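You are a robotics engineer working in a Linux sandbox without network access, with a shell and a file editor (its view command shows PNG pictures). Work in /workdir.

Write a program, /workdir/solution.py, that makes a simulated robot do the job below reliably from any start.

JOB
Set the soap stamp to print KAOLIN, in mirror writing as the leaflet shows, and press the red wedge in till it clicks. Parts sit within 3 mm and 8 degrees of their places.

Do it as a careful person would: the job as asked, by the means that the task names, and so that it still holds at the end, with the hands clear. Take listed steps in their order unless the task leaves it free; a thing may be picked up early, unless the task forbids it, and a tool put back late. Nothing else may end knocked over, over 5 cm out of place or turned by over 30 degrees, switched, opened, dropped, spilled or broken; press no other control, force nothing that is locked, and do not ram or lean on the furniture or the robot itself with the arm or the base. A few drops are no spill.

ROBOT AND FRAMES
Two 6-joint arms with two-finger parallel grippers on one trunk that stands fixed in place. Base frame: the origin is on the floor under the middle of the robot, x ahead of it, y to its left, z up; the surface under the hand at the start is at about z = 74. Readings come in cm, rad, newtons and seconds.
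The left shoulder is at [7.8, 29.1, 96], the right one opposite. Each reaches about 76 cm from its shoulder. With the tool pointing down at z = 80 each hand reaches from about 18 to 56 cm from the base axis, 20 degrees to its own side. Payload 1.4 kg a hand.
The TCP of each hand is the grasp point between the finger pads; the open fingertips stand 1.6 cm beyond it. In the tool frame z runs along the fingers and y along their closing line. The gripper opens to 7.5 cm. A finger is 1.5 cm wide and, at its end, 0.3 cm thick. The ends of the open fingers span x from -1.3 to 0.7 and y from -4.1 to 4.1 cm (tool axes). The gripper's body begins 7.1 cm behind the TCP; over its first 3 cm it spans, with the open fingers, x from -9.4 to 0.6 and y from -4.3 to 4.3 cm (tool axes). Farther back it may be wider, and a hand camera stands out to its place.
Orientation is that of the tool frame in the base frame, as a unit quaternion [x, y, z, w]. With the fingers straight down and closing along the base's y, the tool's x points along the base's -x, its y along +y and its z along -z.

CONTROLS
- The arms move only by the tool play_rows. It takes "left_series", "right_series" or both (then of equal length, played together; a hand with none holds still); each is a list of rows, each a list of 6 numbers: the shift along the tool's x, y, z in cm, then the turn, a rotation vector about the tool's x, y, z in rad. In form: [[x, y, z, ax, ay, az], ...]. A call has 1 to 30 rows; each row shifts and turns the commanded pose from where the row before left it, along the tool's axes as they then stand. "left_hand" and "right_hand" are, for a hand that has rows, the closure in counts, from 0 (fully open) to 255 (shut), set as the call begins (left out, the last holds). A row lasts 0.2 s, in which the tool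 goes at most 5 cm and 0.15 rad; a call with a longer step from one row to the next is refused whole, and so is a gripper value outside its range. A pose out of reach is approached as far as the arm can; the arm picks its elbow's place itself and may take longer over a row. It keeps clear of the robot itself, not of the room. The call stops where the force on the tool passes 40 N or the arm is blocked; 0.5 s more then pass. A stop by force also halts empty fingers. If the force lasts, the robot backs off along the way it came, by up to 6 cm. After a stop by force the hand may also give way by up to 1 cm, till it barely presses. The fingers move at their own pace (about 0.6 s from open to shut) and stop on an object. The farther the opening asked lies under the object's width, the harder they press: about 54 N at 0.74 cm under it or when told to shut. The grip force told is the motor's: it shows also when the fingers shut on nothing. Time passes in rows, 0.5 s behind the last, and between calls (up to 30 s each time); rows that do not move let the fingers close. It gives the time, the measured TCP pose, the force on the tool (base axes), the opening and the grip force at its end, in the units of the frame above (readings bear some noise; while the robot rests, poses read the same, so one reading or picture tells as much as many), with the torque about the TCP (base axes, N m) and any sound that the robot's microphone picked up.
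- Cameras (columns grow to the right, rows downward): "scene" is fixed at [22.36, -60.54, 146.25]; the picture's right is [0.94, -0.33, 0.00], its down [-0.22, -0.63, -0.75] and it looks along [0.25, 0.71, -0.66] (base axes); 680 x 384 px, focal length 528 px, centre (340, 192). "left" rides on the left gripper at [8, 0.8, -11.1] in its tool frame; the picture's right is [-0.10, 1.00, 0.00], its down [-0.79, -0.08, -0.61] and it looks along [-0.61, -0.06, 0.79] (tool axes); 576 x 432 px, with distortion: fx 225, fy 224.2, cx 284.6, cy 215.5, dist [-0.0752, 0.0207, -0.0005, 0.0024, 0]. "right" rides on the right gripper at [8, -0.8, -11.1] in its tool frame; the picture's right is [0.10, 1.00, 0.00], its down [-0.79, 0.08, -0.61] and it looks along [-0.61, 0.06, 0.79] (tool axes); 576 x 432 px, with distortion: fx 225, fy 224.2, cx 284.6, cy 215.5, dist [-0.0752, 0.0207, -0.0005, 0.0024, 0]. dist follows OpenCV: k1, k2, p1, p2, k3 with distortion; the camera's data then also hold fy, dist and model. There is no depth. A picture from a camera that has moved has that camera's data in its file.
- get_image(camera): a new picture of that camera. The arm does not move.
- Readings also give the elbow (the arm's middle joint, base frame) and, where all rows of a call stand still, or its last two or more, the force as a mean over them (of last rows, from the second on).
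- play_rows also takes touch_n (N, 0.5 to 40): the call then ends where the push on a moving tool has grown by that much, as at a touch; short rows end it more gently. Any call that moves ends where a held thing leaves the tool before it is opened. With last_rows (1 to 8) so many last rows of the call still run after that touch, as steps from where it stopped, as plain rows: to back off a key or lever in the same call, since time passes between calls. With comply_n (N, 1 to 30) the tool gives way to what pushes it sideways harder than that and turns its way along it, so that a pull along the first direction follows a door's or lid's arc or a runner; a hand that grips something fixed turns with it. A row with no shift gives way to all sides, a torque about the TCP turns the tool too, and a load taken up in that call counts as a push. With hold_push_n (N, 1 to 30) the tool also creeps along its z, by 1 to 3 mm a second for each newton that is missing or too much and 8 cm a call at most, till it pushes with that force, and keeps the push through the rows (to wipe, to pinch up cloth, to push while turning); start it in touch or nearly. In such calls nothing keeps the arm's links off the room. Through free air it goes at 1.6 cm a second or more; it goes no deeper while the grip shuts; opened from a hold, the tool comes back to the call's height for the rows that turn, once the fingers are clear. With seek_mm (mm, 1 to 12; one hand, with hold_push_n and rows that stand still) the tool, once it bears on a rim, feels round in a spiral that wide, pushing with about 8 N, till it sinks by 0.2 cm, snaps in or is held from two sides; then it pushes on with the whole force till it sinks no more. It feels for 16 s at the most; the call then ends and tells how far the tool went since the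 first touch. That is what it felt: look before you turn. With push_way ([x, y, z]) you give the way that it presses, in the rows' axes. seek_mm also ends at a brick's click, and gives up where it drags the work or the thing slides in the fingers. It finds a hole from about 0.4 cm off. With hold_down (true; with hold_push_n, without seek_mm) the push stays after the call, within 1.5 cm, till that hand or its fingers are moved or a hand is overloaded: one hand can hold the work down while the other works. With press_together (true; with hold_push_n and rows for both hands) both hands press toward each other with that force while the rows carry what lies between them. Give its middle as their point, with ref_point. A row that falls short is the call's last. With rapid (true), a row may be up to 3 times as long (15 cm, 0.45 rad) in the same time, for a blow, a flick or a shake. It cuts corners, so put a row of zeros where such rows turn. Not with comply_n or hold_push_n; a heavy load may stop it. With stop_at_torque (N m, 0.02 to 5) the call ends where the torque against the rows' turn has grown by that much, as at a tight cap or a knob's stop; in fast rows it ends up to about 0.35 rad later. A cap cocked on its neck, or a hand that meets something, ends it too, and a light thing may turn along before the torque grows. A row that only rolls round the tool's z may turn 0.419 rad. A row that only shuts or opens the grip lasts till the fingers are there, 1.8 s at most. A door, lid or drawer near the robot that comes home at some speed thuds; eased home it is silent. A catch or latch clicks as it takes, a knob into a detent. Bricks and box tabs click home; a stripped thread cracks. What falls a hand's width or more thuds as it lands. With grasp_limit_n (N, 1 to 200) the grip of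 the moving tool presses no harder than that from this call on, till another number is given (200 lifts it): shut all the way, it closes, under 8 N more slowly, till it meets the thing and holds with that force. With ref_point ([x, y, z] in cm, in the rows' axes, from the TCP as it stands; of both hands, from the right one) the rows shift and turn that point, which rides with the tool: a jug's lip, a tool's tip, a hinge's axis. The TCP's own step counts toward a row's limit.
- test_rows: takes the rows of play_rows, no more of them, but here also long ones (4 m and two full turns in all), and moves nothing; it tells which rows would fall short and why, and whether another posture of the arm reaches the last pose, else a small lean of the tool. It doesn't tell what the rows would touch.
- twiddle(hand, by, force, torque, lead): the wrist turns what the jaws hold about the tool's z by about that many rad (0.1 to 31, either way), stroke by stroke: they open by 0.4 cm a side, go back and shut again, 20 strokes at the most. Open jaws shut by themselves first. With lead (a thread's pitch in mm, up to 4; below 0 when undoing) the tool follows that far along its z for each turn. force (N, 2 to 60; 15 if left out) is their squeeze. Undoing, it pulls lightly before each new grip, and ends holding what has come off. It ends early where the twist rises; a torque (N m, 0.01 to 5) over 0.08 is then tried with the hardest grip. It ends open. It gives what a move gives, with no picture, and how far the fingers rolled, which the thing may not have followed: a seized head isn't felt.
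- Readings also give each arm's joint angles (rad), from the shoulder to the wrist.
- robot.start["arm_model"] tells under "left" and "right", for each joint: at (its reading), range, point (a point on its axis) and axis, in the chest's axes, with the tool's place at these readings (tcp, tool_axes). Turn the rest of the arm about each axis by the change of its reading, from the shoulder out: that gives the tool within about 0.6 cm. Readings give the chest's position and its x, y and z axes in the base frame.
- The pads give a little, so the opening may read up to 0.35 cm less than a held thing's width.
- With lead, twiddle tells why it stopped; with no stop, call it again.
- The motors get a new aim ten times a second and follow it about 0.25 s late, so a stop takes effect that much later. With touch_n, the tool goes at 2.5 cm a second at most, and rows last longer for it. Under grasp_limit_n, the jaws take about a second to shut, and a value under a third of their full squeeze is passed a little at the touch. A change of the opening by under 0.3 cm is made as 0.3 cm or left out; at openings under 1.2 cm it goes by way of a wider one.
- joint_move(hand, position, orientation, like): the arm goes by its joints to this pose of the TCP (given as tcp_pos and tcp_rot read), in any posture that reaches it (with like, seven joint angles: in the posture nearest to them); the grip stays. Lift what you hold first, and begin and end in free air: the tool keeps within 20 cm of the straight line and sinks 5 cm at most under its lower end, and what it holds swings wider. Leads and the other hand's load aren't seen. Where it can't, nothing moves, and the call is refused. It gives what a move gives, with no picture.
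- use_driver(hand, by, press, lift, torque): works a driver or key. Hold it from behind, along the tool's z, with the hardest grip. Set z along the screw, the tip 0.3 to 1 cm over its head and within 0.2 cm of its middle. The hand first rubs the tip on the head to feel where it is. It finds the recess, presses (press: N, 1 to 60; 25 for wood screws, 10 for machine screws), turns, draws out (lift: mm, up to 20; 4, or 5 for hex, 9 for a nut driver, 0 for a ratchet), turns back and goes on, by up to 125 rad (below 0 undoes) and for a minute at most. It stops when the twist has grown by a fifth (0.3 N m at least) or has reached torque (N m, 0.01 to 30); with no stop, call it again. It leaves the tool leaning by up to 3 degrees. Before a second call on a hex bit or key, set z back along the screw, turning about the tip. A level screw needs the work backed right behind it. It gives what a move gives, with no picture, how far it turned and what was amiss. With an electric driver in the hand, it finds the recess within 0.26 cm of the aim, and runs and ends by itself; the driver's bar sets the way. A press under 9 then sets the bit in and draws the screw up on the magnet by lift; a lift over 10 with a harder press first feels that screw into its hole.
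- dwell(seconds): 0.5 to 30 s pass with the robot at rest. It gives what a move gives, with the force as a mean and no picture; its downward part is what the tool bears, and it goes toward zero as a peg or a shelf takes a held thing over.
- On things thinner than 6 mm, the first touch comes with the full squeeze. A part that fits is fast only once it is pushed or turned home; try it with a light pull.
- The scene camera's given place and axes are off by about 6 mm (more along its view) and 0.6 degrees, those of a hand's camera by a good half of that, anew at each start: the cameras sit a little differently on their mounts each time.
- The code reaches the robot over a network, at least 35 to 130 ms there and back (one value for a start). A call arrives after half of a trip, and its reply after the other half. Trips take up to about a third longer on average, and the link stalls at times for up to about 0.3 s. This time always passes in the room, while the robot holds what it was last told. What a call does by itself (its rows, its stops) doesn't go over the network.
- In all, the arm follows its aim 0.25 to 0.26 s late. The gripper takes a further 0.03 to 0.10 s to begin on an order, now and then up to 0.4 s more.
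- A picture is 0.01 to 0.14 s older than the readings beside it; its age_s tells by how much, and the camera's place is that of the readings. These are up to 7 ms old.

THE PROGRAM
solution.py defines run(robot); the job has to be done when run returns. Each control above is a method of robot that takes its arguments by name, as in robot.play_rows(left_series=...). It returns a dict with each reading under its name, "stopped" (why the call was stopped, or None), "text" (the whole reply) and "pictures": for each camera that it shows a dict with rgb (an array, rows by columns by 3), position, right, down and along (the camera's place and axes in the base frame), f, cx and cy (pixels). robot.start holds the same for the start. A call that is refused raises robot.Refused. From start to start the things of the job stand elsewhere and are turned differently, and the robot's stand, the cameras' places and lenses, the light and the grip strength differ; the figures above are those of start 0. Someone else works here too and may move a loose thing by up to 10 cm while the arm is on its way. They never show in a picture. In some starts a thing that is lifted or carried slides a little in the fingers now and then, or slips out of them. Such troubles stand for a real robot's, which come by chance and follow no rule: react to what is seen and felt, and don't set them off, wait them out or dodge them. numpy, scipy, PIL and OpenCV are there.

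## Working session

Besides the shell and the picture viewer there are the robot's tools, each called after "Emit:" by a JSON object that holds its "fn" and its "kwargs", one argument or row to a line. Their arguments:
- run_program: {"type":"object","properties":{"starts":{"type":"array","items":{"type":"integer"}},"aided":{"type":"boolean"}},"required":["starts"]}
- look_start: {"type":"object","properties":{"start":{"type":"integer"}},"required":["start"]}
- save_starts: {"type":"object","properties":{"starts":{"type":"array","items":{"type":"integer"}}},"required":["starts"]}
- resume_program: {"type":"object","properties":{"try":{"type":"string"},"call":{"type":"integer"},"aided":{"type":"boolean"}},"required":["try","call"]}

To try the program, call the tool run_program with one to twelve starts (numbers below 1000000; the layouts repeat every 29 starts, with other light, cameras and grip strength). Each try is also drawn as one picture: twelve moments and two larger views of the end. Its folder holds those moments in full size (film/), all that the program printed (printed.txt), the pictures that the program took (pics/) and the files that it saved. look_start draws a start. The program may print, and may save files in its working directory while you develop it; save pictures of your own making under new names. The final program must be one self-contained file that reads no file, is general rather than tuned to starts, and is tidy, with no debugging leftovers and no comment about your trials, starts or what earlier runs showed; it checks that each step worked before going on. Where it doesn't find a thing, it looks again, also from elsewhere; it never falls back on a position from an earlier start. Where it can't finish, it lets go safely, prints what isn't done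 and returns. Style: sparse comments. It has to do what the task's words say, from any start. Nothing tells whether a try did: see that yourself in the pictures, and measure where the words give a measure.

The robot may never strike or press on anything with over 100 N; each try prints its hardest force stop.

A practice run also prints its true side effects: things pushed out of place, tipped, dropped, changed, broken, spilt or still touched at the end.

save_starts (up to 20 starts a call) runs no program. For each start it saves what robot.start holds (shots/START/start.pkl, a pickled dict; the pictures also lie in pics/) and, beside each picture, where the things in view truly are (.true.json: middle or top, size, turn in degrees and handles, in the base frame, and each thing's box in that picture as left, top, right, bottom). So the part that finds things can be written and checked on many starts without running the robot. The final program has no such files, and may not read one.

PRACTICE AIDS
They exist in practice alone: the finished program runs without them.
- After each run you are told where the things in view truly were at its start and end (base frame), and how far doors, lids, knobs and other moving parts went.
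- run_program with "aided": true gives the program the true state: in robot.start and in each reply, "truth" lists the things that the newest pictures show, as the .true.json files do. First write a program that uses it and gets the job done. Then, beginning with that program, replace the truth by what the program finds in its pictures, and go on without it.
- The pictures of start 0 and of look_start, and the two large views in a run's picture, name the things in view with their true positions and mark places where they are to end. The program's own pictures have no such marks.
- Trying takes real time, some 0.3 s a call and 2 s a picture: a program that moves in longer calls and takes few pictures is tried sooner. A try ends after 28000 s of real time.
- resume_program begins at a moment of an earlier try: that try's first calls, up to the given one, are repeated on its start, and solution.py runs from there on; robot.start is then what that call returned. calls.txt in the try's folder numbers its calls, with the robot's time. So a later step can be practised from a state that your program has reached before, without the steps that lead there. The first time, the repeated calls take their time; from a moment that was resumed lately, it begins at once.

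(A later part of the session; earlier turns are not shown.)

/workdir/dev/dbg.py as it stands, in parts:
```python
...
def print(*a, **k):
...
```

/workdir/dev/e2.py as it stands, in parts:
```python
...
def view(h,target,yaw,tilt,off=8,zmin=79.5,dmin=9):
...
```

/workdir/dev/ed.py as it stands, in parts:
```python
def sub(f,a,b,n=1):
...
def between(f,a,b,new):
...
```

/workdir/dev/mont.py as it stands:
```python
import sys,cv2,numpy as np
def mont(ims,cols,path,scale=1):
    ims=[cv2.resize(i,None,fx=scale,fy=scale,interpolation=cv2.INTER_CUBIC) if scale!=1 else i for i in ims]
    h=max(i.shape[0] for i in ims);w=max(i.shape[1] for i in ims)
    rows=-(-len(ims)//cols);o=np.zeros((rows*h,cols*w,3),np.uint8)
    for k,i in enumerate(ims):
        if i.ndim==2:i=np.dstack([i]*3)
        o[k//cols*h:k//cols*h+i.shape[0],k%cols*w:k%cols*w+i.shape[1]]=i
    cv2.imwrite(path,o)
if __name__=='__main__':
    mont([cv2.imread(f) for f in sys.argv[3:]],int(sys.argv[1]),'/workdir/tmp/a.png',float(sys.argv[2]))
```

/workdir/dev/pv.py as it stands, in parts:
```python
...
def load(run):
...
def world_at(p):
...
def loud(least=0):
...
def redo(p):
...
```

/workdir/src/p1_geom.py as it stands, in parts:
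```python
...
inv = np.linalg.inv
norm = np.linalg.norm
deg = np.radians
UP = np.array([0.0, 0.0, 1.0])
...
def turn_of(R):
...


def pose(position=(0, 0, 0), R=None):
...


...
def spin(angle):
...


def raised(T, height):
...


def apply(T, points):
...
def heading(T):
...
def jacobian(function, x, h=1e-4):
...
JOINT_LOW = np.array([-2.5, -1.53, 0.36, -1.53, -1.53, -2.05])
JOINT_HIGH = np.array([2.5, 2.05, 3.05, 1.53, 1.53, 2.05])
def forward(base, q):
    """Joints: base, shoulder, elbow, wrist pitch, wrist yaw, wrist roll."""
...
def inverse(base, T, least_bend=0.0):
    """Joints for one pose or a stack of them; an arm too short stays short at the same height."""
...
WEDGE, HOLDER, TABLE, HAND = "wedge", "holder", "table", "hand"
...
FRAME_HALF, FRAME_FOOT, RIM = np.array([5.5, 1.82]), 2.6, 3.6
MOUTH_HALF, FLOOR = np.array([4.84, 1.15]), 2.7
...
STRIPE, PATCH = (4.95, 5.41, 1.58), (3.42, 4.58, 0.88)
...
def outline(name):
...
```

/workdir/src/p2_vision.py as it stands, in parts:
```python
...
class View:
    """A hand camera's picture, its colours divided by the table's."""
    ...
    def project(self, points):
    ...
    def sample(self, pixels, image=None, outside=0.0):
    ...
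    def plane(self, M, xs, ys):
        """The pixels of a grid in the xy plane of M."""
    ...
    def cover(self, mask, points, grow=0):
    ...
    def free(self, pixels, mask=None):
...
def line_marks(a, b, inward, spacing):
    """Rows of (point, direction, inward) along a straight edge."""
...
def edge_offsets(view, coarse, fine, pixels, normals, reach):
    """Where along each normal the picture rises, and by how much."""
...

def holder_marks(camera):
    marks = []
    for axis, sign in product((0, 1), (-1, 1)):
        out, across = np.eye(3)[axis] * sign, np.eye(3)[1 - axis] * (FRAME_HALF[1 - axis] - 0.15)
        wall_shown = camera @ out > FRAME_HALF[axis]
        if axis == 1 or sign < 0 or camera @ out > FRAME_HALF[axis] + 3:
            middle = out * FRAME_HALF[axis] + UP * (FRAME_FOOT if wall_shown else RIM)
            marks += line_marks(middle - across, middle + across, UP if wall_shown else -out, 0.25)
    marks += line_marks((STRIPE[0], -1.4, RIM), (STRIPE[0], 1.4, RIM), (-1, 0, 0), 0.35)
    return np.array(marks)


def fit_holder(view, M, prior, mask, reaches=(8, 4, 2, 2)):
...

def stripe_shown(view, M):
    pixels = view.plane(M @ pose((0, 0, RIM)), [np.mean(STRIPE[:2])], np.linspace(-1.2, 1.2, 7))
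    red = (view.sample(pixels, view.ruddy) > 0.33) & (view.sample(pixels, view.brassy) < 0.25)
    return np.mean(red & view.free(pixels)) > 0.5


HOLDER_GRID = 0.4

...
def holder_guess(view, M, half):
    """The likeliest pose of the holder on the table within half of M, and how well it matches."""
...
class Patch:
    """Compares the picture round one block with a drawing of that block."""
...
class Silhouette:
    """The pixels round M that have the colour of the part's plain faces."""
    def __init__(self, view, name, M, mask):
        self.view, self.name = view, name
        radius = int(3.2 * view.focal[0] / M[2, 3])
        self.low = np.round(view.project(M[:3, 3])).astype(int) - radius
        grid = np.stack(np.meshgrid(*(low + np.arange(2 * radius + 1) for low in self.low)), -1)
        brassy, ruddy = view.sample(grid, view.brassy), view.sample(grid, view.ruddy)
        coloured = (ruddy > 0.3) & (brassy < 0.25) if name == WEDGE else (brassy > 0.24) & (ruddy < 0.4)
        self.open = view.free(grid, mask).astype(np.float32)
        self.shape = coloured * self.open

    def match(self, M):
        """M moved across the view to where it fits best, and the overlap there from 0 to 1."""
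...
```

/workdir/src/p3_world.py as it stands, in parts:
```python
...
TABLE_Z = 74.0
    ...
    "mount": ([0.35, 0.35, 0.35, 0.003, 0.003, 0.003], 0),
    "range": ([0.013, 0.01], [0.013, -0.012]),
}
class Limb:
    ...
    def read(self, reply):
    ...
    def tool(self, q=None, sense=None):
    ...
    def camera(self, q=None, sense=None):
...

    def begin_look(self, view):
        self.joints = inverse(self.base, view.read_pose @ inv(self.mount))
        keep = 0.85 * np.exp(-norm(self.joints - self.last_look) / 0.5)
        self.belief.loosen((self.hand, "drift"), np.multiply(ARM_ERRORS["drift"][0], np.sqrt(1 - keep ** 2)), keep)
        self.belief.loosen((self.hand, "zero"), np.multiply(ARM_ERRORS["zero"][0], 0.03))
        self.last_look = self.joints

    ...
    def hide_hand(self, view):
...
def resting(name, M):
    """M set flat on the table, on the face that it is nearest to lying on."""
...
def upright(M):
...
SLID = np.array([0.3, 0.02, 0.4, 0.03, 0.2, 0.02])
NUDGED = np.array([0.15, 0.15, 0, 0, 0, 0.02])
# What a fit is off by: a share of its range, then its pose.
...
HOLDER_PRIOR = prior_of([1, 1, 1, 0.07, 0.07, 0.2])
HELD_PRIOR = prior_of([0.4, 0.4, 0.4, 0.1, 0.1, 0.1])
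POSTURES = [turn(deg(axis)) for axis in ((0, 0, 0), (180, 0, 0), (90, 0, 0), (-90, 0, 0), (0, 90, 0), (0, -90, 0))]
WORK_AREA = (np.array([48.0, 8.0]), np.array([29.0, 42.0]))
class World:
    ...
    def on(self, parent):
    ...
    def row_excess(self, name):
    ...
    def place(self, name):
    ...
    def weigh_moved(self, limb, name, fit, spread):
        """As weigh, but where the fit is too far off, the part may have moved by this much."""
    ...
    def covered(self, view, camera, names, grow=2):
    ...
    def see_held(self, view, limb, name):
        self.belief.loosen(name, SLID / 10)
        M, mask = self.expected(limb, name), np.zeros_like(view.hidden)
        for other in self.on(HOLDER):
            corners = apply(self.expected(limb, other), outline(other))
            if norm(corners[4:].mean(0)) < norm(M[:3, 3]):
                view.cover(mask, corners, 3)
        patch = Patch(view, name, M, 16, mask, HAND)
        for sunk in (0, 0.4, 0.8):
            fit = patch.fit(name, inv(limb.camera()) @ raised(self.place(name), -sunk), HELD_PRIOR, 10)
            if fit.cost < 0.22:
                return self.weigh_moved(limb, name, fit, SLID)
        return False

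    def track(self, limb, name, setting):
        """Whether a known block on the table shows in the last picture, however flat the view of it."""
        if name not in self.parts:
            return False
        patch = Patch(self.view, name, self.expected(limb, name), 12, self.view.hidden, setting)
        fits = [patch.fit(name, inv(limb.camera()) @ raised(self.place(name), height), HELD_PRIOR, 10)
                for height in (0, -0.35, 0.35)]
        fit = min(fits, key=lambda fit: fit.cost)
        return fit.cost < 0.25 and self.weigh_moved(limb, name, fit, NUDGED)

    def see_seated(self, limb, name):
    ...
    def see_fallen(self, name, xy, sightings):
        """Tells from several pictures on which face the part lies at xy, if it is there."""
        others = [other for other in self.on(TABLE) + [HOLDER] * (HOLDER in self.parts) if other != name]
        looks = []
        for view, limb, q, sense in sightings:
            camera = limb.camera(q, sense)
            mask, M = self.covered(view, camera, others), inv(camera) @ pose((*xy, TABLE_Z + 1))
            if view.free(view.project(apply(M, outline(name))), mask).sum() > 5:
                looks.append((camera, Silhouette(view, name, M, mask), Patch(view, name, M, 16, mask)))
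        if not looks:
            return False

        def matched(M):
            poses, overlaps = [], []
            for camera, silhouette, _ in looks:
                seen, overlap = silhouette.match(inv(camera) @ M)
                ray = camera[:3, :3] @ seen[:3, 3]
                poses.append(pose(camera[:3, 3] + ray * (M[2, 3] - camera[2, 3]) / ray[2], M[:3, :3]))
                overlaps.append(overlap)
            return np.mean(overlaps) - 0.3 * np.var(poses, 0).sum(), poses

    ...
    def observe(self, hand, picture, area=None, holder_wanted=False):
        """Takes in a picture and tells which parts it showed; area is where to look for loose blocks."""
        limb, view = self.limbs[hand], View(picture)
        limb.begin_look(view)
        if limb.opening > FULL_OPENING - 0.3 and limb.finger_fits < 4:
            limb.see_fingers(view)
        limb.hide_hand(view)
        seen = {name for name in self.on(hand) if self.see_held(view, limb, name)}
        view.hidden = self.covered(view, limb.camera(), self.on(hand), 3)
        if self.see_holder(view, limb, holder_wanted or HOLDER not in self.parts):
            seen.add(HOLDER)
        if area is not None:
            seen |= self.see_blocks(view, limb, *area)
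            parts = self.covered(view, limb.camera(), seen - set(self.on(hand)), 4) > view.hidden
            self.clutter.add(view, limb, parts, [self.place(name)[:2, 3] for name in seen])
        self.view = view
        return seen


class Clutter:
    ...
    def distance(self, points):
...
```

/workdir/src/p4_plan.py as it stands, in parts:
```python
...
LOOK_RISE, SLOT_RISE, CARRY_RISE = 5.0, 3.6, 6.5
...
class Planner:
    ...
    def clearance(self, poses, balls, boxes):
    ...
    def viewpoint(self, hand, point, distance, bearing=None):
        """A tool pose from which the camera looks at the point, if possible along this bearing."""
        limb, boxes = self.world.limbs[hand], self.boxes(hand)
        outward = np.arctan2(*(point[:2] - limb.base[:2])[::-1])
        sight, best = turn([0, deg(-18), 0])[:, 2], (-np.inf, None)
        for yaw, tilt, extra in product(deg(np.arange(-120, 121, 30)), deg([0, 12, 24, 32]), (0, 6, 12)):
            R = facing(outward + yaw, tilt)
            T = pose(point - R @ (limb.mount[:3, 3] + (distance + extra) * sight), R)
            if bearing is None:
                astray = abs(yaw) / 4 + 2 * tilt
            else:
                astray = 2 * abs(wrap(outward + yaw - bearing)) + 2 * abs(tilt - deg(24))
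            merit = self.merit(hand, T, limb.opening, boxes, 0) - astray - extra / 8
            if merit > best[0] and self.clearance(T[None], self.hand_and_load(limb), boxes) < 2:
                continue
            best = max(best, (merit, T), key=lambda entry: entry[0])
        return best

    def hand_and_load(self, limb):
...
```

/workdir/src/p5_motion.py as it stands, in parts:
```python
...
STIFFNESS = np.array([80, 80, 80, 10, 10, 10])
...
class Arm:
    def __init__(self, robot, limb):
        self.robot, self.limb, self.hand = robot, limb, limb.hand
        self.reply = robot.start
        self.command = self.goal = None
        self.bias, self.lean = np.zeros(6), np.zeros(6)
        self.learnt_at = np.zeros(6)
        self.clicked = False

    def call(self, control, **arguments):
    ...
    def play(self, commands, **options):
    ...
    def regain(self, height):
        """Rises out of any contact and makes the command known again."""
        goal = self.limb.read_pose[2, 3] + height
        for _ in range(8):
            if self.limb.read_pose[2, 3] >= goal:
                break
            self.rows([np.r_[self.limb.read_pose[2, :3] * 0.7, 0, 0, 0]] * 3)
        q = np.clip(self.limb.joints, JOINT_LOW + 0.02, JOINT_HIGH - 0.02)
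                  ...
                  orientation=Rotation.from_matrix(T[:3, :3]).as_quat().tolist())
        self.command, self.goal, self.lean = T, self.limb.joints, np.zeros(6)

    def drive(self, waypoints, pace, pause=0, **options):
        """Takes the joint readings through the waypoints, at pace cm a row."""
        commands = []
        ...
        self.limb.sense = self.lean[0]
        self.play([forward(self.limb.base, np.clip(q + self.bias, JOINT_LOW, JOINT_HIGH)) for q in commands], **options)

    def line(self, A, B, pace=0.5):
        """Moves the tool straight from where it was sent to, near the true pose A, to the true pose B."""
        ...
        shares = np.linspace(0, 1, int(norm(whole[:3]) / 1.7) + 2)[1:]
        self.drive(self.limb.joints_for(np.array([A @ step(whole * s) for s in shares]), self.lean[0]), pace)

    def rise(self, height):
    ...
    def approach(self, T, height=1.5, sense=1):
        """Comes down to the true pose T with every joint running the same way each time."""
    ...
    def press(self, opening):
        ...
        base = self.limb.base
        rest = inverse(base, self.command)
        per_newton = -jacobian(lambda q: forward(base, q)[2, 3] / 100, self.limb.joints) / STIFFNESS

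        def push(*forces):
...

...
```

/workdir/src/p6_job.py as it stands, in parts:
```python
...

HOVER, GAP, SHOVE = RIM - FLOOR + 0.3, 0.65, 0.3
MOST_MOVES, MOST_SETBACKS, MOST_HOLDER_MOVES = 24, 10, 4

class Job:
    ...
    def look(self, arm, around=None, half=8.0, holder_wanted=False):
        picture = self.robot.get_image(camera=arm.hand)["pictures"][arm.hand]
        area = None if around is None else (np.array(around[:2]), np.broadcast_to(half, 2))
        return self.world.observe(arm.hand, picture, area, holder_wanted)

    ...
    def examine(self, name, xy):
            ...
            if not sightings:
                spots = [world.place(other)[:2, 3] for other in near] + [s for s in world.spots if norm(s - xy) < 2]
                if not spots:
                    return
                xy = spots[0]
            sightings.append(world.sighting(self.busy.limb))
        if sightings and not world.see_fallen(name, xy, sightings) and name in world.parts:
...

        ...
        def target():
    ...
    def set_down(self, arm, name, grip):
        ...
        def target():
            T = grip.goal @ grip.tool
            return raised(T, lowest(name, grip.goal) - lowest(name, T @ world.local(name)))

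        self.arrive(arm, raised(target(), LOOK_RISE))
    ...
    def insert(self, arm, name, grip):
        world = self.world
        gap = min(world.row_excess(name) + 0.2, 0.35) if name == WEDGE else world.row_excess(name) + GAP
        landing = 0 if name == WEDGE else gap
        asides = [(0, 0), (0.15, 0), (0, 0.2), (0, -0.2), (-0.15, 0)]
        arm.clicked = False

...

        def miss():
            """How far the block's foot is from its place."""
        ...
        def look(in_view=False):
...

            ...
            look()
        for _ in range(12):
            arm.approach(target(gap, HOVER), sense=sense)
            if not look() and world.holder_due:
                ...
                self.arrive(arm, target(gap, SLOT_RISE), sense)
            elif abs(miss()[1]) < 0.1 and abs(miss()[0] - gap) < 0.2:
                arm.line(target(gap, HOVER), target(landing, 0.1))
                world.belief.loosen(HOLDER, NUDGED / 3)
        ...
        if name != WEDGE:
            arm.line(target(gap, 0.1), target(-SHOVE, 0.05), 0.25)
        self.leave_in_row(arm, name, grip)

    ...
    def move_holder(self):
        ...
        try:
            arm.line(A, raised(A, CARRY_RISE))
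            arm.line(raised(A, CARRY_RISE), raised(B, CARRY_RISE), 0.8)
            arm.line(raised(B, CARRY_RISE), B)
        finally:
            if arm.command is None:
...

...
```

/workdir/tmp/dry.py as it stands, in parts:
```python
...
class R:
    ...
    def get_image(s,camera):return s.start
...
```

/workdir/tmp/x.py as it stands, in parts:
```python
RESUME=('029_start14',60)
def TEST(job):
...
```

View /workdir/tmp/a.png

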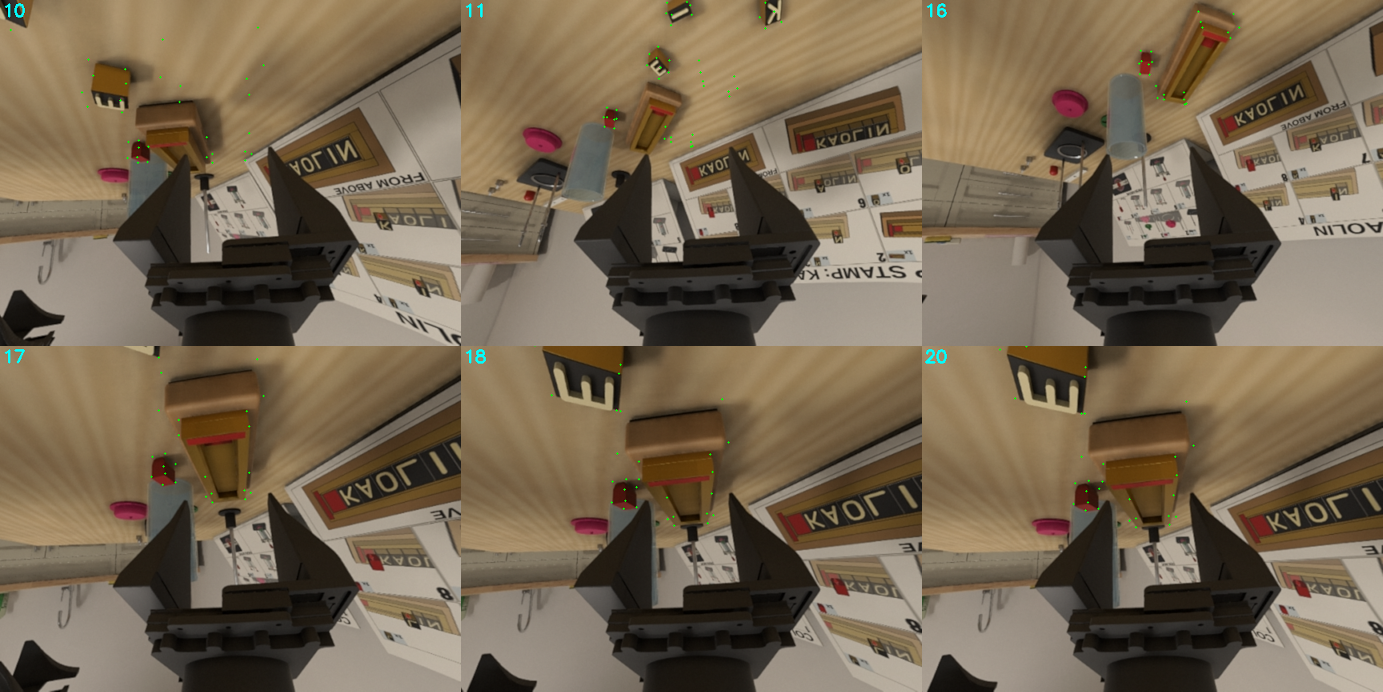

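```bash
cd /workdir; cat > tmp/t.py <<'E'
import sys; sys.path.insert(0,'dev')
from pv import *
np.set_printoptions(precision=2,suppress=True,linewidth=200)
P=load('033_start19')
for k in range(11,17):
    w,s=redo(P[k]); l=w.limbs[P[k]['hand']]; v=w.view
    g,sc=holder_guess(v,inv(l.camera())@pose((*WORK_AREA[0],TABLE_Z)),WORK_AREA[1])
    f=fit_holder(v,g,HOLDER_PRIOR,v.hidden)
    T=pose((56.1,-5.7,74))@spin(deg(118)); f2=fit_holder(v,inv(l.camera())@T,HOLDER_PRIOR,v.hidden); c=l.camera()[:3,3]-T[:3,3]-RIM*UP
    print(k,(l.camera()@g)[:2,3],np.degrees(heading(l.camera()@g)).round(),'%.2f'%sc,'%.2f'%f.cost,stripe_shown(v,f.pose),'| true start %.2f'%f2.cost,stripe_shown(v,f2.pose),'elev %.0f'%np.degrees(np.arcsin(c[2]/norm(c))),'dist %.0f'%norm(c))
print()
S=[];
for k in (68,69,70):
    w,s=redo(P[k]); l=w.limbs[P[k]['hand']]; S.append((w.view,P[k]['hand'],l.joints,l.sense))
S=[(v,w.limbs[h],q,s) for v,h,q,s in S]
xy=P[70]['fallen'][1]
for v,l,q,s in S:
    cam=l.camera(q,s); M=inv(cam)@pose((*xy,75)); mask=w.covered(v,cam,[n for n in w.on(TABLE)+[HOLDER] if n!=WEDGE])
    sil=Silhouette(v,WEDGE,M,mask)
    best=max((sil.match(inv(cam)@resting(WEDGE,pose((*xy,0))@spin(yaw)@pose(R=R)))[1],i,round(np.degrees(yaw))) for i,R in enumerate(POSTURES) for yaw in deg(np.arange(0,360,10)))
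    print(v.free(v.project(apply(M,outline(WEDGE))),mask).sum(),sil.shape.sum(),best)
E
python3 tmp/t.py; python3 dev/pv.py 033_start19 '[66,67,68,69,70,84,85,94,92]' full
```

```text
11 [55.4 -5.2] 120.0 0.90 0.07 False | true start 0.07 False elev 40 dist 29
12 [55.8 -5.6] 120.0 0.90 0.07 False | true start 0.07 False elev 41 dist 30
13 [55.8 -5.6] 120.0 0.89 0.07 False | true start 0.07 False elev 36 dist 29
14 [55.8 -5.6] 120.0 0.91 0.07 False | true start 0.07 False elev 42 dist 35
15 [55.8 -5.2] 114.0 0.83 0.18 False | true start 0.18 False elev 33 dist 37
16 [55.8 -5.6] 114.0 0.97 0.05 True | true start 0.05 True elev 48 dist 28

8 433.0 (0.8365148305892944, 5, 140)
8 53.0 (0.0927790030837059, 3, 20)
8 428.0 (0.8973940014839172, 3, 120)
```

View /workdir/tmp/a.png

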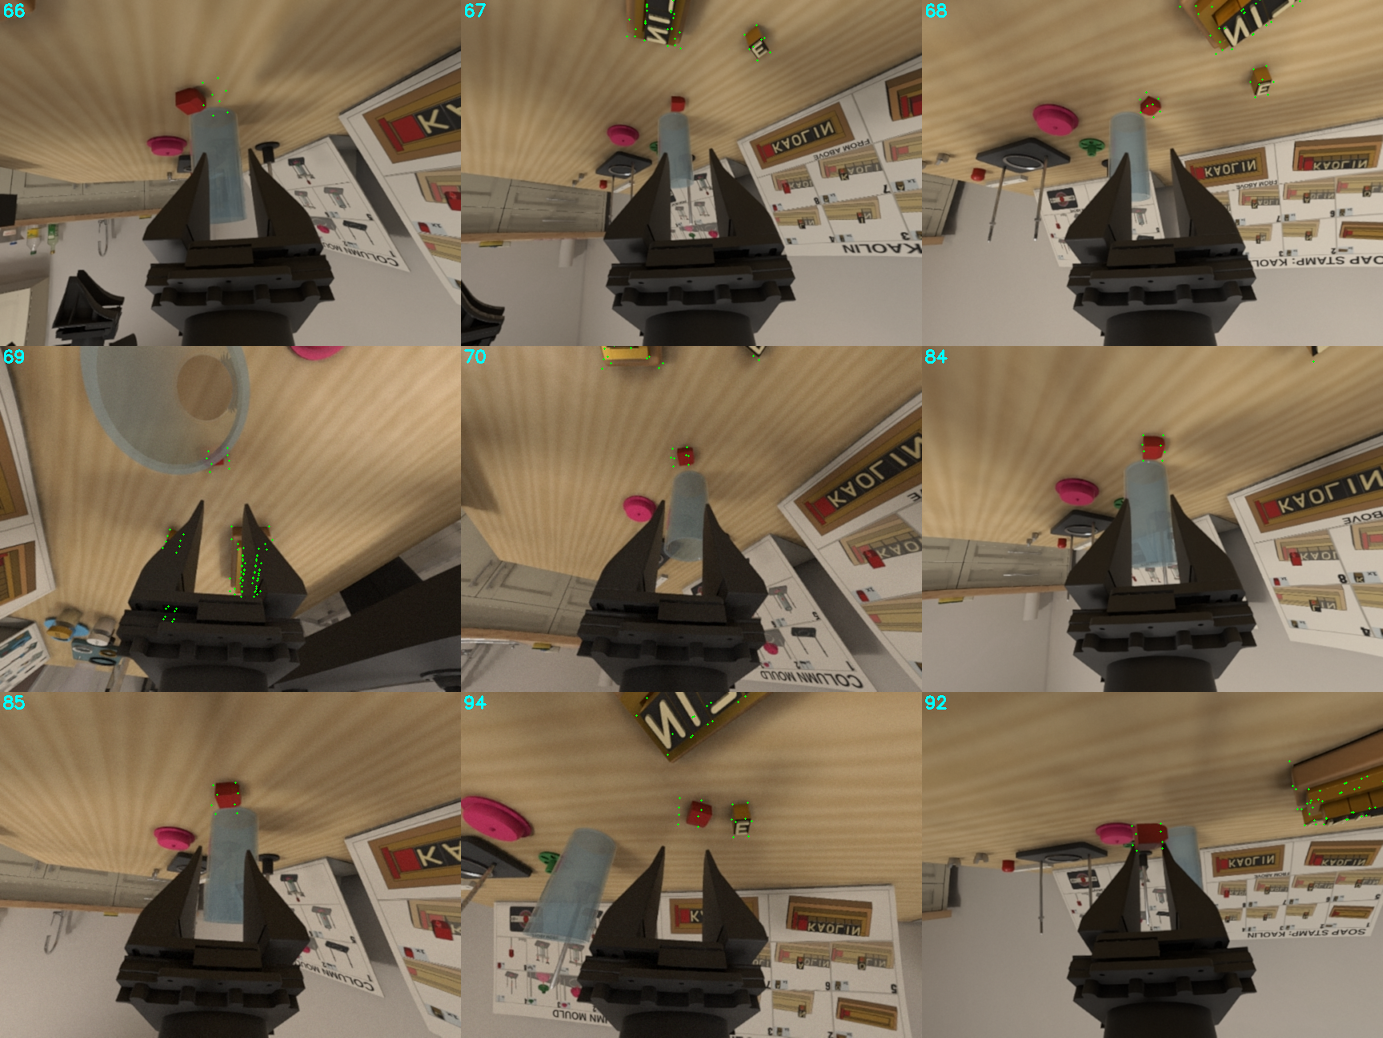

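```bash
cd /workdir; cat > tmp/t.py <<'E'
import sys; sys.path.insert(0,'dev')
from pv import *
np.set_printoptions(precision=2,suppress=True,linewidth=200)
P=load('033_start19')
for k in (11,12,14,15,16,4,5,9):
    w,s=redo(P[k]); l=w.limbs[P[k]['hand']]; v=w.view
    g,sc=holder_guess(v,inv(l.camera())@pose((*WORK_AREA[0],TABLE_Z)),WORK_AREA[1])
    f=fit_holder(v,g,HOLDER_PRIOR,v.hidden)
    for sg in (1,-1):
        px=v.plane(f.pose@pose((0,0,RIM)),sg*np.array([4.8,5.0,5.18,5.36,5.55]),np.linspace(-1.2,1.2,7))
        print(k,sg,'ruddy',v.sample(px,v.ruddy).mean(0),'brassy',v.sample(px,v.brassy).mean(0))
loud()
redo(P[92]);redo(P[93])
E
python3 tmp/t.py
```

```text
11 1 ruddy [0.59 0.54 0.38 0.27 0.24] brassy [0.   0.14 0.34 0.52 0.6 ]
11 -1 ruddy [0.11 0.11 0.1  0.09 0.07] brassy [0.39 0.35 0.31 0.25 0.17]
12 1 ruddy [0.58 0.55 0.4  0.29 0.25] brassy [0.01 0.13 0.31 0.52 0.61]
12 -1 ruddy [0.13 0.11 0.1  0.09 0.07] brassy [0.43 0.37 0.33 0.26 0.17]
14 1 ruddy [0.55 0.56 0.46 0.34 0.27] brassy [0.07 0.13 0.26 0.42 0.56]
14 -1 ruddy [0.09 0.09 0.09 0.08 0.05] brassy [0.34 0.35 0.33 0.26 0.15]
15 1 ruddy [0.53 0.47 0.37 0.3  0.26] brassy [0.11 0.2  0.33 0.5  0.61]
15 -1 ruddy [0.07 0.08 0.08 0.07 0.05] brassy [0.31 0.32 0.3  0.23 0.14]
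16 1 ruddy [0.45 0.64 0.63 0.36 0.23] brassy [ 0.21 -0.07 -0.02  0.28  0.47]
16 -1 ruddy [0.1  0.11 0.11 0.1  0.06] brassy [0.38 0.41 0.4  0.32 0.17]
4 1 ruddy [0.49 0.58 0.52 0.36 0.26] brassy [0.1  0.05 0.15 0.31 0.47]
4 -1 ruddy [0.1  0.11 0.12 0.09 0.05] brassy [0.39 0.4  0.39 0.29 0.15]
5 1 ruddy [0.52 0.47 0.39 0.32 0.27] brassy [0.12 0.19 0.32 0.47 0.59]
5 -1 ruddy [0.06 0.08 0.09 0.07 0.04] brassy [0.3  0.33 0.33 0.25 0.13]
9 1 ruddy [0.25 0.43 0.53 0.44 0.17] brassy [0.34 0.2  0.08 0.1  0.04]
9 -1 ruddy [0.14 0.12 0.12 0.12 0.14] brassy [0.51 0.42 0.41 0.39 0.36]
    ['wedge'] chi 41 [-0.04  0.02  0.14 -0.22  0.06 -0.02] sd [0.23 0.54 0.1  0.04 0.04 0.05]
    ['wedge'] chi 30 [-0.04  0.02  0.14 -0.22  0.06 -0.02] sd [0.42 0.64 0.12 0.05 0.05 0.2 ]
    ['holder'] chi 3 [-0.19  0.37  0.34  0.   -0.   -0.  ] sd [18.82 19.83 18.91  7.03  2.55  6.28]
    ['wedge'] chi 11 [-0.06 -0.12  0.06 -0.15 -0.02 -0.06] sd [0.43 0.65 0.08 0.05 0.05 0.21]
    ['holder'] chi 3 [ 0.3   0.01  0.21 -0.   -0.02 -0.04] sd [10.93 18.79 15.34  5.84  3.33  6.88]
    ['E'] chi 11 [-0.31  0.24  0.12  0.02  0.02 -0.01] sd [0.17 0.12 0.15 0.02 0.02 0.02]
```

```bash
cd /workdir; cat > tmp/t.py <<'E'
import sys; sys.path.insert(0,'dev')
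from pv import *
import lib
np.set_printoptions(precision=2,suppress=True,linewidth=200)
# offsets (cm, along x at own height) of single edges relative to believed holder
res={}
for run in ('033_start19','033_start11','033_start27','029_start3','029_start7','027_start1','033_start12','029_start8','029_start14'):
  P=load(run)
  for k,p in enumerate(P):
    if HOLDER not in p['exp']:continue
    M=p['exp'][HOLDER];cam=inv(M)[:3,3]
    if norm(cam)>26 or abs(cam[1])>4 or abs(cam[0])<9:continue
    w=world_at(p);l=w.limbs[p['hand']];v=View(p['pic']);l.hide_hand(v)
    for n,E in p['exp'].items():
        if n!=HOLDER and apply(E,outline(n))[:,2].min()>2:v.cover(v.hidden,apply(E,outline(n)),2)
    s=np.sign(cam[0]);o=[]
    for x,z,inw in ((s*5.5,FRAME_FOOT,UP),(STRIPE[1],RIM,(1,0,0)),(-s*5.5,RIM,(s,0,0)),(STRIPE[0],RIM,(-1,0,0))):
        pts=np.array([(x,y,z) for y in np.linspace(-1.3,1.3,9)]);px=v.project(apply(M,pts));nn=v.project(apply(M,pts+.01*np.array(inw)))-px;nn/=norm(nn,axis=1,keepdims=True)
        ok=v.free(px)&v.free(px+2*nn)&v.free(px-2*nn)
        off,rise=edge_offsets(v,np.minimum(v.brassy,.45),v.yellow,px,nn,3)
        dx=((v.project(apply(M,pts+(1,0,0)))-px)*nn).sum(1);ok&=rise>.12
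        o.append(np.median((off/dx)[ok]) if ok.sum()>4 else np.nan)
    res.setdefault((run,s),[]).append(o)
import warnings;warnings.simplefilter('ignore')
for k,v in res.items():print(k,len(v),'foot, stripe out, far rim, stripe in',np.nanmedian(v,0),np.nanstd(v,0),np.isfinite(v).sum(0))
E
python3 tmp/t.py
```

```text
('033_start19', np.float64(1.0)) 31 foot, stripe out, far rim, stripe in [ 0.16 -0.07  0.07 -0.07] [0.04 0.08 0.24 0.11] [30 26  4 17]
('033_start19', np.float64(-1.0)) 3 foot, stripe out, far rim, stripe in [-0.14   nan   nan   nan] [0.01  nan  nan  nan] [2 0 0 0]
('033_start11', np.float64(-1.0)) 5 foot, stripe out, far rim, stripe in [-0.25   nan   nan   nan] [0.03  nan  nan  nan] [5 0 0 0]
('033_start11', np.float64(1.0)) 30 foot, stripe out, far rim, stripe in [ 0.17 -0.19   nan -0.21] [0.04 0.04  nan 0.06] [29 29  0  7]
('033_start27', np.float64(1.0)) 32 foot, stripe out, far rim, stripe in [ 0.13 -0.06 -0.36 -0.1 ] [0.06 0.04 0.06 0.06] [28 26  3 25]
('029_start3', np.float64(1.0)) 20 foot, stripe out, far rim, stripe in [ 0.12 -0.06 -0.02 -0.09] [0.04 0.03 0.   0.04] [20 16  1 15]
('029_start7', np.float64(1.0)) 27 foot, stripe out, far rim, stripe in [ 0.13 -0.05 -0.08 -0.08] [0.05 0.04 0.02 0.05] [25 22  2 19]
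('027_start1', np.float64(-1.0)) 7 foot, stripe out, far rim, stripe in [-0.16  0.05 -0.24  0.18] [0.04 0.   0.15 0.04] [6 1 4 3]
('027_start1', np.float64(1.0)) 10 foot, stripe out, far rim, stripe in [0.19 0.06  nan 0.04] [0.04 0.07  nan 0.09] [4 9 0 9]
('033_start12', np.float64(-1.0)) 17 foot, stripe out, far rim, stripe in [-0.19   nan -0.42  0.15] [0.03  nan 0.11 0.05] [15  0 13 13]
('029_start8', np.float64(1.0)) 14 foot, stripe out, far rim, stripe in [ 0.13 -0.04   nan -0.07] [0.07 0.03  nan 0.03] [12  9  0  9]
('029_start8', np.float64(-1.0)) 8 foot, stripe out, far rim, stripe in [-0.19   nan -0.46  0.12] [0.05  nan 0.07 0.06] [4 0 4 4]
('029_start14', np.float64(-1.0)) 19 foot, stripe out, far rim, stripe in [-0.14  0.69 -0.29  0.27] [0.1  0.02 0.04 0.1 ] [16  2  7  6]/workdir/tmp/t.py:18: RuntimeWarning: invalid value encountered in divide
  pts=np.array([(x,y,z) for y in np.linspace(-1.3,1.3,9)]);px=v.project(apply(M,pts));nn=v.project(apply(M,pts+.01*np.array(inw)))-px;nn/=norm(nn,axis=1,keepdims=True)
/workdir/src/p2_vision.py:65: RuntimeWarning: invalid value encountered in cast
  u, v = np.round(pixels[..., 0]).astype(int), np.round(pixels[..., 1]).astype(int)
```

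```bash
cd /workdir; cat > tmp/t.py <<'E'
import sys; sys.path.insert(0,'dev')
from pv import *
import lib,warnings;warnings.simplefilter('ignore')
np.set_printoptions(precision=3,suppress=True,linewidth=200)
G=fit_holder.__globals__
data=[]
for run in ('033_start19','033_start11','033_start27','029_start3','029_start7','027_start1','033_start12','029_start8','029_start14','033_start16','029_start6'):
  P=load(run);n=0
  for k,p in enumerate(P):
    if HOLDER not in p['exp'] or k<10:continue
    M=p['exp'][HOLDER];cam=inv(M)[:3,3]
    if norm(cam)>32:continue
    w=world_at(p);l=w.limbs[p['hand']];v=View(p['pic']);l.hide_hand(v)
    for nme,E in p['exp'].items():
        if nme!=HOLDER and apply(E,outline(nme))[:,2].min()>2:v.cover(v.hidden,apply(E,outline(nme)),2)
    f=fit_holder(v,M,HOLDER_PRIOR,v.hidden)
    if f.total>75 and f.cost<.3 and n<9:data.append((v,M));n+=1
  del P
print(len(data))
def mk(foot,outer,grow=0):
  def holder_marks(camera):
    marks = []
    for axis, sign in product((0, 1), (-1, 1)):
        out, across = np.eye(3)[axis] * sign, np.eye(3)[1 - axis] * (FRAME_HALF[1 - axis] - 0.15)
        wall_shown = camera @ out > FRAME_HALF[axis]
        if axis == 1 or sign < 0 or camera @ out > FRAME_HALF[axis] + 3:
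            middle = out * (FRAME_HALF[axis]+grow) + UP * (foot if wall_shown else RIM)
            marks += line_marks(middle - across, middle + across, UP if wall_shown else -out, 0.25)
            if outer and axis==0 and sign>0: marks += line_marks((STRIPE[1], -1.4, RIM), (STRIPE[1], 1.4, RIM), (1, 0, 0), 0.25)
    marks += line_marks((STRIPE[0], -1.4, RIM), (STRIPE[0], 1.4, RIM), (-1, 0, 0), 0.35)
    return np.array(marks)
  return holder_marks
for foot in (2.6,2.5,2.4,2.3):
    G['holder_marks']=mk(foot,1);o=[]
    for v,M in data:
        f=fit_holder(v,M,HOLDER_PRIOR,v.hidden)
        points,directions,inward=G['holder_marks'](inv(f.pose)[:3,3]).transpose(1,0,2)
        px=v.project(apply(f.pose,points));nn=(v.project(apply(f.pose,points+.01*directions))-px)[:,::-1]*(1,-1)
        nn*=np.sign(((v.project(apply(f.pose,points+.01*inward))-px)*nn).sum(1))[:,None];nn/=norm(nn,axis=1,keepdims=True)
        off,rise=edge_offsets(v,np.minimum(v.brassy,.45),v.yellow,px,nn,2);ok=v.free(px)&v.free(px+2*nn)&v.free(px-2*nn)&(rise>.12)
        a=apply(f.pose,RIM*UP);b=apply(M,RIM*UP);up=inv(M)[2,:3]
        g=lambda m:np.median(off[ok&m]) if (ok&m).sum()>3 else np.nan
        o.append((f.cost,np.mean(abs(off[ok]).clip(0,1)),norm(a)/norm(b)-1,norm(turn_of(inv(M)@f.pose)[:2]),g(points[:,0]==STRIPE[1]),g(points[:,0]==STRIPE[0]),g((abs(points[:,0])==5.5)&(points[:,2]<3)),g((abs(points[:,0])==5.5)&(points[:,2]>3))))
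    print(foot,'cost, |res|, range, tilt, stripe out, in, endfoot, endrim',np.nanmean(o,0),np.nanstd(o,0)[2])
E
python3 tmp/t.py
```

```text
99
2.6 cost, |res|, range, tilt, stripe out, in, endfoot, endrim [ 0.064  0.174 -0.02   0.025 -0.137  0.221 -0.692  0.04 ] 0.019170385851298117
2.5 cost, |res|, range, tilt, stripe out, in, endfoot, endrim [ 0.053  0.173 -0.018  0.023 -0.169  0.275 -0.469  0.007] 0.015977169035543817
2.4 cost, |res|, range, tilt, stripe out, in, endfoot, endrim [ 0.042  0.164 -0.014  0.019 -0.125  0.277 -0.392 -0.012] 0.013083487270762539
2.3 cost, |res|, range, tilt, stripe out, in, endfoot, endrim [ 0.029  0.149 -0.01   0.018 -0.073  0.269 -0.117 -0.036] 0.012105841081019954
```

```bash
cd /workdir; python3 - <<'E'
s=open('tmp/t.py').read()
s=s.replace("def mk(foot,outer,grow=0):","def mk(foot,outer,grow=0,side=None):").replace("(FRAME_HALF[axis]+grow) + UP * (foot if wall_shown else RIM)","(FRAME_HALF[axis]+grow*wall_shown) + UP * ((side if side and axis else foot) if wall_shown else RIM)")
s=s.replace("for foot in (2.6,2.5,2.4,2.3):\n    G['holder_marks']=mk(foot,1)","for foot in ((2.3,1,0),(2.2,1,0),(2.1,1,0),(2.3,1,0,2.6),(2.3,1,0,2.45),(2.6,1,.2),(2.6,1,.3),(2.45,1,.15)):\n    G['holder_marks']=mk(*foot)").replace("g((abs(points[:,0])==5.5)&(points[:,2]<3))","g((abs(points[:,0])>=5.5)&(points[:,2]<3))")
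open('tmp/t.py','w').write(s)
E
python3 tmp/t.py; grep -n "FRAME_FOOT" src/*.py | cut -c1-150
```

```text
99
(2.3, 1, 0) cost, |res|, range, tilt, stripe out, in, endfoot, endrim [ 0.029  0.149 -0.01   0.018 -0.073  0.269 -0.117 -0.036] 0.012105841081019954
(2.2, 1, 0) cost, |res|, range, tilt, stripe out, in, endfoot, endrim [ 0.025  0.146 -0.006  0.02   0.204  0.197  0.01   0.012] 0.014885684390981131
(2.1, 1, 0) cost, |res|, range, tilt, stripe out, in, endfoot, endrim [ 0.034  0.158 -0.002  0.025  0.593  0.095  0.115  0.032] 0.019193444907032925
(2.3, 1, 0, 2.6) cost, |res|, range, tilt, stripe out, in, endfoot, endrim [ 0.033  0.153 -0.017  0.024  0.065  0.22  -0.032  0.064] 0.013804728825055408
(2.3, 1, 0, 2.45) cost, |res|, range, tilt, stripe out, in, endfoot, endrim [ 0.03   0.147 -0.014  0.018 -0.011  0.255 -0.065  0.002] 0.011746835739230597
(2.6, 1, 0.2) cost, |res|, range, tilt, stripe out, in, endfoot, endrim [ 0.056  0.176 -0.008  0.025  0.2    0.165 -0.052 -0.042] 0.01834706684017332
(2.6, 1, 0.3) cost, |res|, range, tilt, stripe out, in, endfoot, endrim [ 0.067  0.179 -0.001  0.028  0.173  0.189  0.035 -0.075] 0.022607445011786187
(2.45, 1, 0.15) cost, |res|, range, tilt, stripe out, in, endfoot, endrim [ 0.041  0.169 -0.005  0.024  0.233  0.171 -0.014 -0.048] 0.015906225391011258
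src/p1_geom.py:156:FRAME_HALF, FRAME_FOOT, RIM = np.array([5.5, 1.82]), 2.6, 3.6
src/p1_geom.py:195:        return np.r_[box_corners(BASE_HALF, 0, FRAME_FOOT), box_corners(FRAME_HALF, FRAME_FOOT, RIM)]
src/p2_vision.py:147:            middle = out * FRAME_HALF[axis] + UP * (FRAME_FOOT if wall_shown else RIM)
src/p4_plan.py:239:        holds = [(x, yaw, 2 * BASE_HALF[1], 0.9, FRAME_FOOT) for x in (-4.4, -2.2, 0, 2.2, 4.4) for yaw in (0, np.pi)]
```

```bash
cd /workdir; cat dev/ed.py; cat > tmp/e.py <<'E'
import sys; sys.path.insert(0,'dev')
from ed import *
sub('p1','1.82]), 2.6, 3.6','1.82]), 2.25, 3.6')
sub('p2','''            marks += line_marks(middle - across, middle + across, UP if wall_shown else -out, 0.25)
''','''            marks += line_marks(middle - across, middle + across, UP if wall_shown else -out, 0.25)
    if camera[0] > FRAME_HALF[0] + 3:
        marks += line_marks((STRIPE[1], -1.4, RIM), (STRIPE[1], 1.4, RIM), (1, 0, 0), 0.25)
''')
between('p2','def stripe_shown','HOLDER_GRID = ','''def stripe_shown(view, M):
    pixels = view.plane(M @ pose((0, 0, RIM)), np.linspace(*STRIPE[:2], 3), np.linspace(-1.2, 1.2, 7))
    red = (view.sample(pixels, view.ruddy) > 0.33) & (view.sample(pixels, view.brassy) < 0.25)
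    return np.mean((red & view.free(pixels)).any(1)) > 0.5


''')
sub('p3','[0.013, -0.012]','[0.013, -0.007]')
sub('p3','''    def begin_look(self, view):
        self.joints = inverse(self.base, view.read_pose @ inv(self.mount))
''','''    def begin_look(self):
''')
sub('p3','limb.begin_look(view)','limb.begin_look()')
sub('p6','''        picture = self.robot.get_image(camera=arm.hand)["pictures"][arm.hand]
''','''        arm.call("get_image", camera=arm.hand)
''')
sub('p6','return self.world.observe(arm.hand, picture, area, holder_wanted)','return self.world.observe(arm.hand, arm.reply["pictures"][arm.hand], area, holder_wanted)')
# load
sub('p5','''        self.bias, self.lean = np.zeros(6), np.zeros(6)
        self.learnt_at = np.zeros(6)
''','''        self.bias, self.lean, self.sag, self.learnt_at = np.zeros((4, 6))
''')
sub('p5','''self.command, self.goal, self.lean = T, self.limb.joints, np.zeros(6)''','''self.command, self.goal = T, self.limb.joints
        self.lean, self.sag = np.zeros((2, 6))

    def give(self, q, point=(0, 0, 0)):
        """How far each joint yields to 1 N that pulls down at this point of the tool."""
        return -jacobian(lambda x: apply(forward(self.limb.base, x), point)[2] / 100, q) / STIFFNESS''')
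sub('p5','''    def drive(self, waypoints, pace, pause=0, **options):
        """Takes the joint readings through the waypoints, at pace cm a row."""''','''    def drive(self, waypoints, pace, pause=0, load=(0, (0, 0, 0))):
        """Takes the joint readings through the waypoints, at pace cm a row; load is a weight and its place at the end."""''')
sub('p5','''        self.play([forward(self.limb.base, np.clip(q + self.bias, JOINT_LOW, JOINT_HIGH)) for q in commands], **options)

    def line(self, A, B, pace=0.5):''','''        sags = np.linspace(self.sag, load[0] * self.give(self.goal, load[1]), len(commands))
        self.sag = sags[-1]
        self.play([forward(self.limb.base, q) for q in np.clip(commands + self.bias - sags, JOINT_LOW, JOINT_HIGH)])

    def line(self, A, B, pace=0.5, **load):''')
sub('p5','self.lean[0]), pace)\n','self.lean[0]), pace, **load)\n')
sub('p5','''        rest = inverse(base, self.command)
        per_newton = -jacobian(lambda q: forward(base, q)[2, 3] / 100, self.limb.joints) / STIFFNESS
''','''        rest, per_newton = inverse(base, self.command), self.give(self.limb.joints)
''')
sub('p6','''            arm.line(A, raised(A, CARRY_RISE))
            arm.line(raised(A, CARRY_RISE), raised(B, CARRY_RISE), 0.8)
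            arm.line(raised(B, CARRY_RISE), B)
''','''            arm.line(A, raised(A, CARRY_RISE), load=load)
            arm.line(raised(A, CARRY_RISE), raised(B, CARRY_RISE), 0.8, load=load)
            arm.line(raised(B, CARRY_RISE), raised(B, 3), load=load)
            arm.line(raised(B, 3), B, 0.3)
''')
sub('p6','''grip.goal @ grip.tool
        try:''','''grip.goal @ grip.tool
        load = HOLDER_WEIGHT, apply(inv(grip.tool), RIM / 2 * UP)
        try:''')
sub('p6','HOVER, GAP, SHOVE = RIM - FLOOR + 0.3, 0.65, 0.3\n','HOVER, GAP, SHOVE = RIM - FLOOR + 0.3, 0.65, 0.7\nASIDES = ((0, 0), (-0.15, 0), (-0.15, 0.18), (-0.15, -0.18), (-0.3, 0), (0.1, 0))\nHOLDER_WEIGHT = 5.3\n')
# insertion
sub('p6','''        gap = min(world.row_excess(name) + 0.2, 0.35) if name == WEDGE else world.row_excess(name) + GAP
        landing = 0 if name == WEDGE else gap
        asides = [(0, 0), (0.15, 0), (0, 0.2), (0, -0.2), (-0.15, 0)]
''','''        gap = world.row_excess(name) / 2 + 0.07 if name == WEDGE else world.row_excess(name) + GAP
        hover, asides = HOVER + 0.3 * (name == WEDGE), list(ASIDES)
''')
sub('p6','''        for _ in range(12):
            arm.approach(target(gap, HOVER), sense=sense)''','''        for slack in np.linspace(0.1, 0.2, 12):
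            arm.approach(target(gap, hover), sense=sense)''')
sub('p6','''            elif abs(miss()[1]) < 0.1 and abs(miss()[0] - gap) < 0.2:
                arm.line(target(gap, HOVER), target(landing, 0.1))''','''            elif abs(miss()[1]) < slack and abs(miss()[0] - gap) < slack + (0.05 if name == WEDGE else 0.12):
                arm.line(target(gap, hover), target(gap, 0.1))''')
sub('p6','''            arm.line(target(gap, 0.1), target(-SHOVE, 0.05), 0.25)
''','''            arm.line(target(gap, 0.1), target(-SHOVE, max(miss()[2], 0.1)), 0.25)
''')
# fallen things
sub('p3','''        fits = [patch.fit(name, inv(limb.camera()) @ raised(self.place(name), height), HELD_PRIOR, 10)
                for height in (0, -0.35, 0.35)]
        fit = min(fits, key=lambda fit: fit.cost)
        return fit.cost < 0.25 and self.weigh_moved(limb, name, fit, NUDGED)
''','''        guesses = [inv(limb.camera()) @ raised(self.place(name), height) for height in (0, -0.35, 0.35)]
        fit = min((patch.fit(name, guess, HELD_PRIOR, 10) for guess in guesses), key=lambda fit: fit.cost)
        if fit.cost < 0.25 and self.weigh_moved(limb, name, fit, NUDGED):
            return True
        if upright(self.place(name)):
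            return False
        guess, overlap = Silhouette(self.view, name, guesses[0], self.view.hidden).match(guesses[0])
        fit = Patch(self.view, name, guess, 12, self.view.hidden, setting).fit(name, guess, HELD_PRIOR, 10)
        return overlap > 0.6 and fit.cost < 0.2 and self.weigh_moved(limb, name, fit, 5 * NUDGED)
''')
sub('p3','''                return self.weigh_moved(limb, name, fit, SLID)
''','''                return self.weigh_moved(limb, name, fit, SLID) or (fit.cost < 0.13 and self.weigh_moved(limb, name, fit, ASKEW))
''')
sub('p3','NUDGED = np','ASKEW = np.array([0.3, 0.1, 0.3, 0.2, 0.2, 0.2])\nNUDGED = np')
sub('p3','''        if not looks:
            return False

        def matched(M):''','''        looks = [look for look in looks if look[1].area > 1.2]
        if not looks:
            return False

        def matched(M):''')
sub('p2','''        self.shape = coloured * self.open
''','''        self.shape = coloured * self.open
        self.area = self.shape.sum() * (M[2, 3] / view.focal[0]) ** 2
''')
sub('p4','''            if merit > best[0] and self.clearance(T[None], self.hand_and_load(limb), boxes) < 2:
                continue
            best = max(best, (merit, T), key=lambda entry: entry[0])
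''','''            if merit > best[0]:
                merit -= 4 * (self.world.clutter.distance(point - np.outer(range(4, distance), R @ sight)).min() < 0.5)
            if merit > best[0] and self.clearance(T[None], self.hand_and_load(limb), boxes) > 2:
                best = merit, T
''')
sub('p6','''                spots = [world.place(other)[:2, 3] for other in near] + [s for s in world.spots if norm(s - xy) < 2]
                if not spots:
                    return
                xy = spots[0]
''','''                spots = [world.place(name)[:2, 3]] if name in world.parts else [s for s in world.spots if norm(s - xy) < 2]
                if not spots:
                    return
                xy = spots[0]
''')
E
python3 tmp/e.py; cat > tmp/t.py <<'E'
import sys; sys.path.insert(0,'dev')
from pv import *
np.set_printoptions(precision=2,suppress=True,linewidth=200)
P=load('033_start19')
for k in range(10,17): print(k,redo(P[k])[1])
w,s=redo(P[92]);print(s,w.belief[WEDGE])
w,s=redo(P[94]);print(w.place(WEDGE)[:3,3],w.track(w.limbs['right'],WEDGE,HAND),w.place(WEDGE)[:3,3])
S=[];
for k in (68,69,70):
    w,s=redo(P[k]); l=w.limbs[P[k]['hand']]; S.append((w.view,P[k]['hand'],l.joints,l.sense))
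S=[(v,w.limbs[h],q,s) for v,h,q,s in S]
print(w.see_fallen(WEDGE,P[70]['fallen'][1],S),w.place(WEDGE))
# silhouette areas of all fallen reads
for run in ('033_start11','033_start27','033_start19'):
  P=load(run)
  for k,p in enumerate(P):
    if 'fallen' in p:
        n,xy,c=p['fallen'];o=[]
        for q in P[k-c+1:k+1]:
            v=View(q['pic']);o.append(Silhouette(v,n,inv(q['camera'])@pose((*xy,75)),v.hidden).area)
        print(run,n,np.array(o))
E
python3 tmp/t.py
```

```text
def sub(f,a,b,n=1):
    f='/workdir/src/'+[x for x in __import__('os').listdir('/workdir/src') if x.startswith(f)][0];s=open(f).read()
    assert s.count(a)>=1,('missing',f,a[:60]);assert n!=1 or s.count(a)==1,('many',a[:60]);open(f,'w').write(s.replace(a,b))
def between(f,a,b,new):
    f='/workdir/src/'+[x for x in __import__('os').listdir('/workdir/src') if x.startswith(f)][0];s=open(f).read()
    assert s.count(a)==1,('start',s.count(a),a);i=s.index(a);j=s.index(b,i+1) if b else len(s);open(f,'w').write(s[:i]+new+s[j:])
10 set()
11 {'E', 'holder', 'wedge'}
12 {'E', 'holder', 'wedge'}
13 {'E', 'holder', 'wedge'}
14 {'K', 'I', 'holder', 'E', 'wedge'}
15 {'K', 'L', 'I', 'holder'}
16 {'holder', 'wedge'}
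{'wedge', 'holder'} [-0.    0.13  0.1   0.19 -0.02  0.11]
[48.88 -3.14 74.7 ] True [49.34 -2.31 74.7 ]
True [[ -0.     0.57  -0.82  50.19]
 [  0.    -0.82  -0.57 -11.63]
 [ -1.     0.     0.    74.7 ]
 [  0.     0.     0.     1.  ]]
033_start11 K [4.33 4.56 5.26]
033_start11 K [4.79 3.73 5.15]
033_start11 K [4.51 3.75 5.09]
033_start27 K [5.19 4.29 2.82]
033_start19 wedge [4.65 0.35 4.75]
033_start19 wedge [4.44 4.61 4.5 ]
033_start19 wedge [4.4  4.88 4.94]
```

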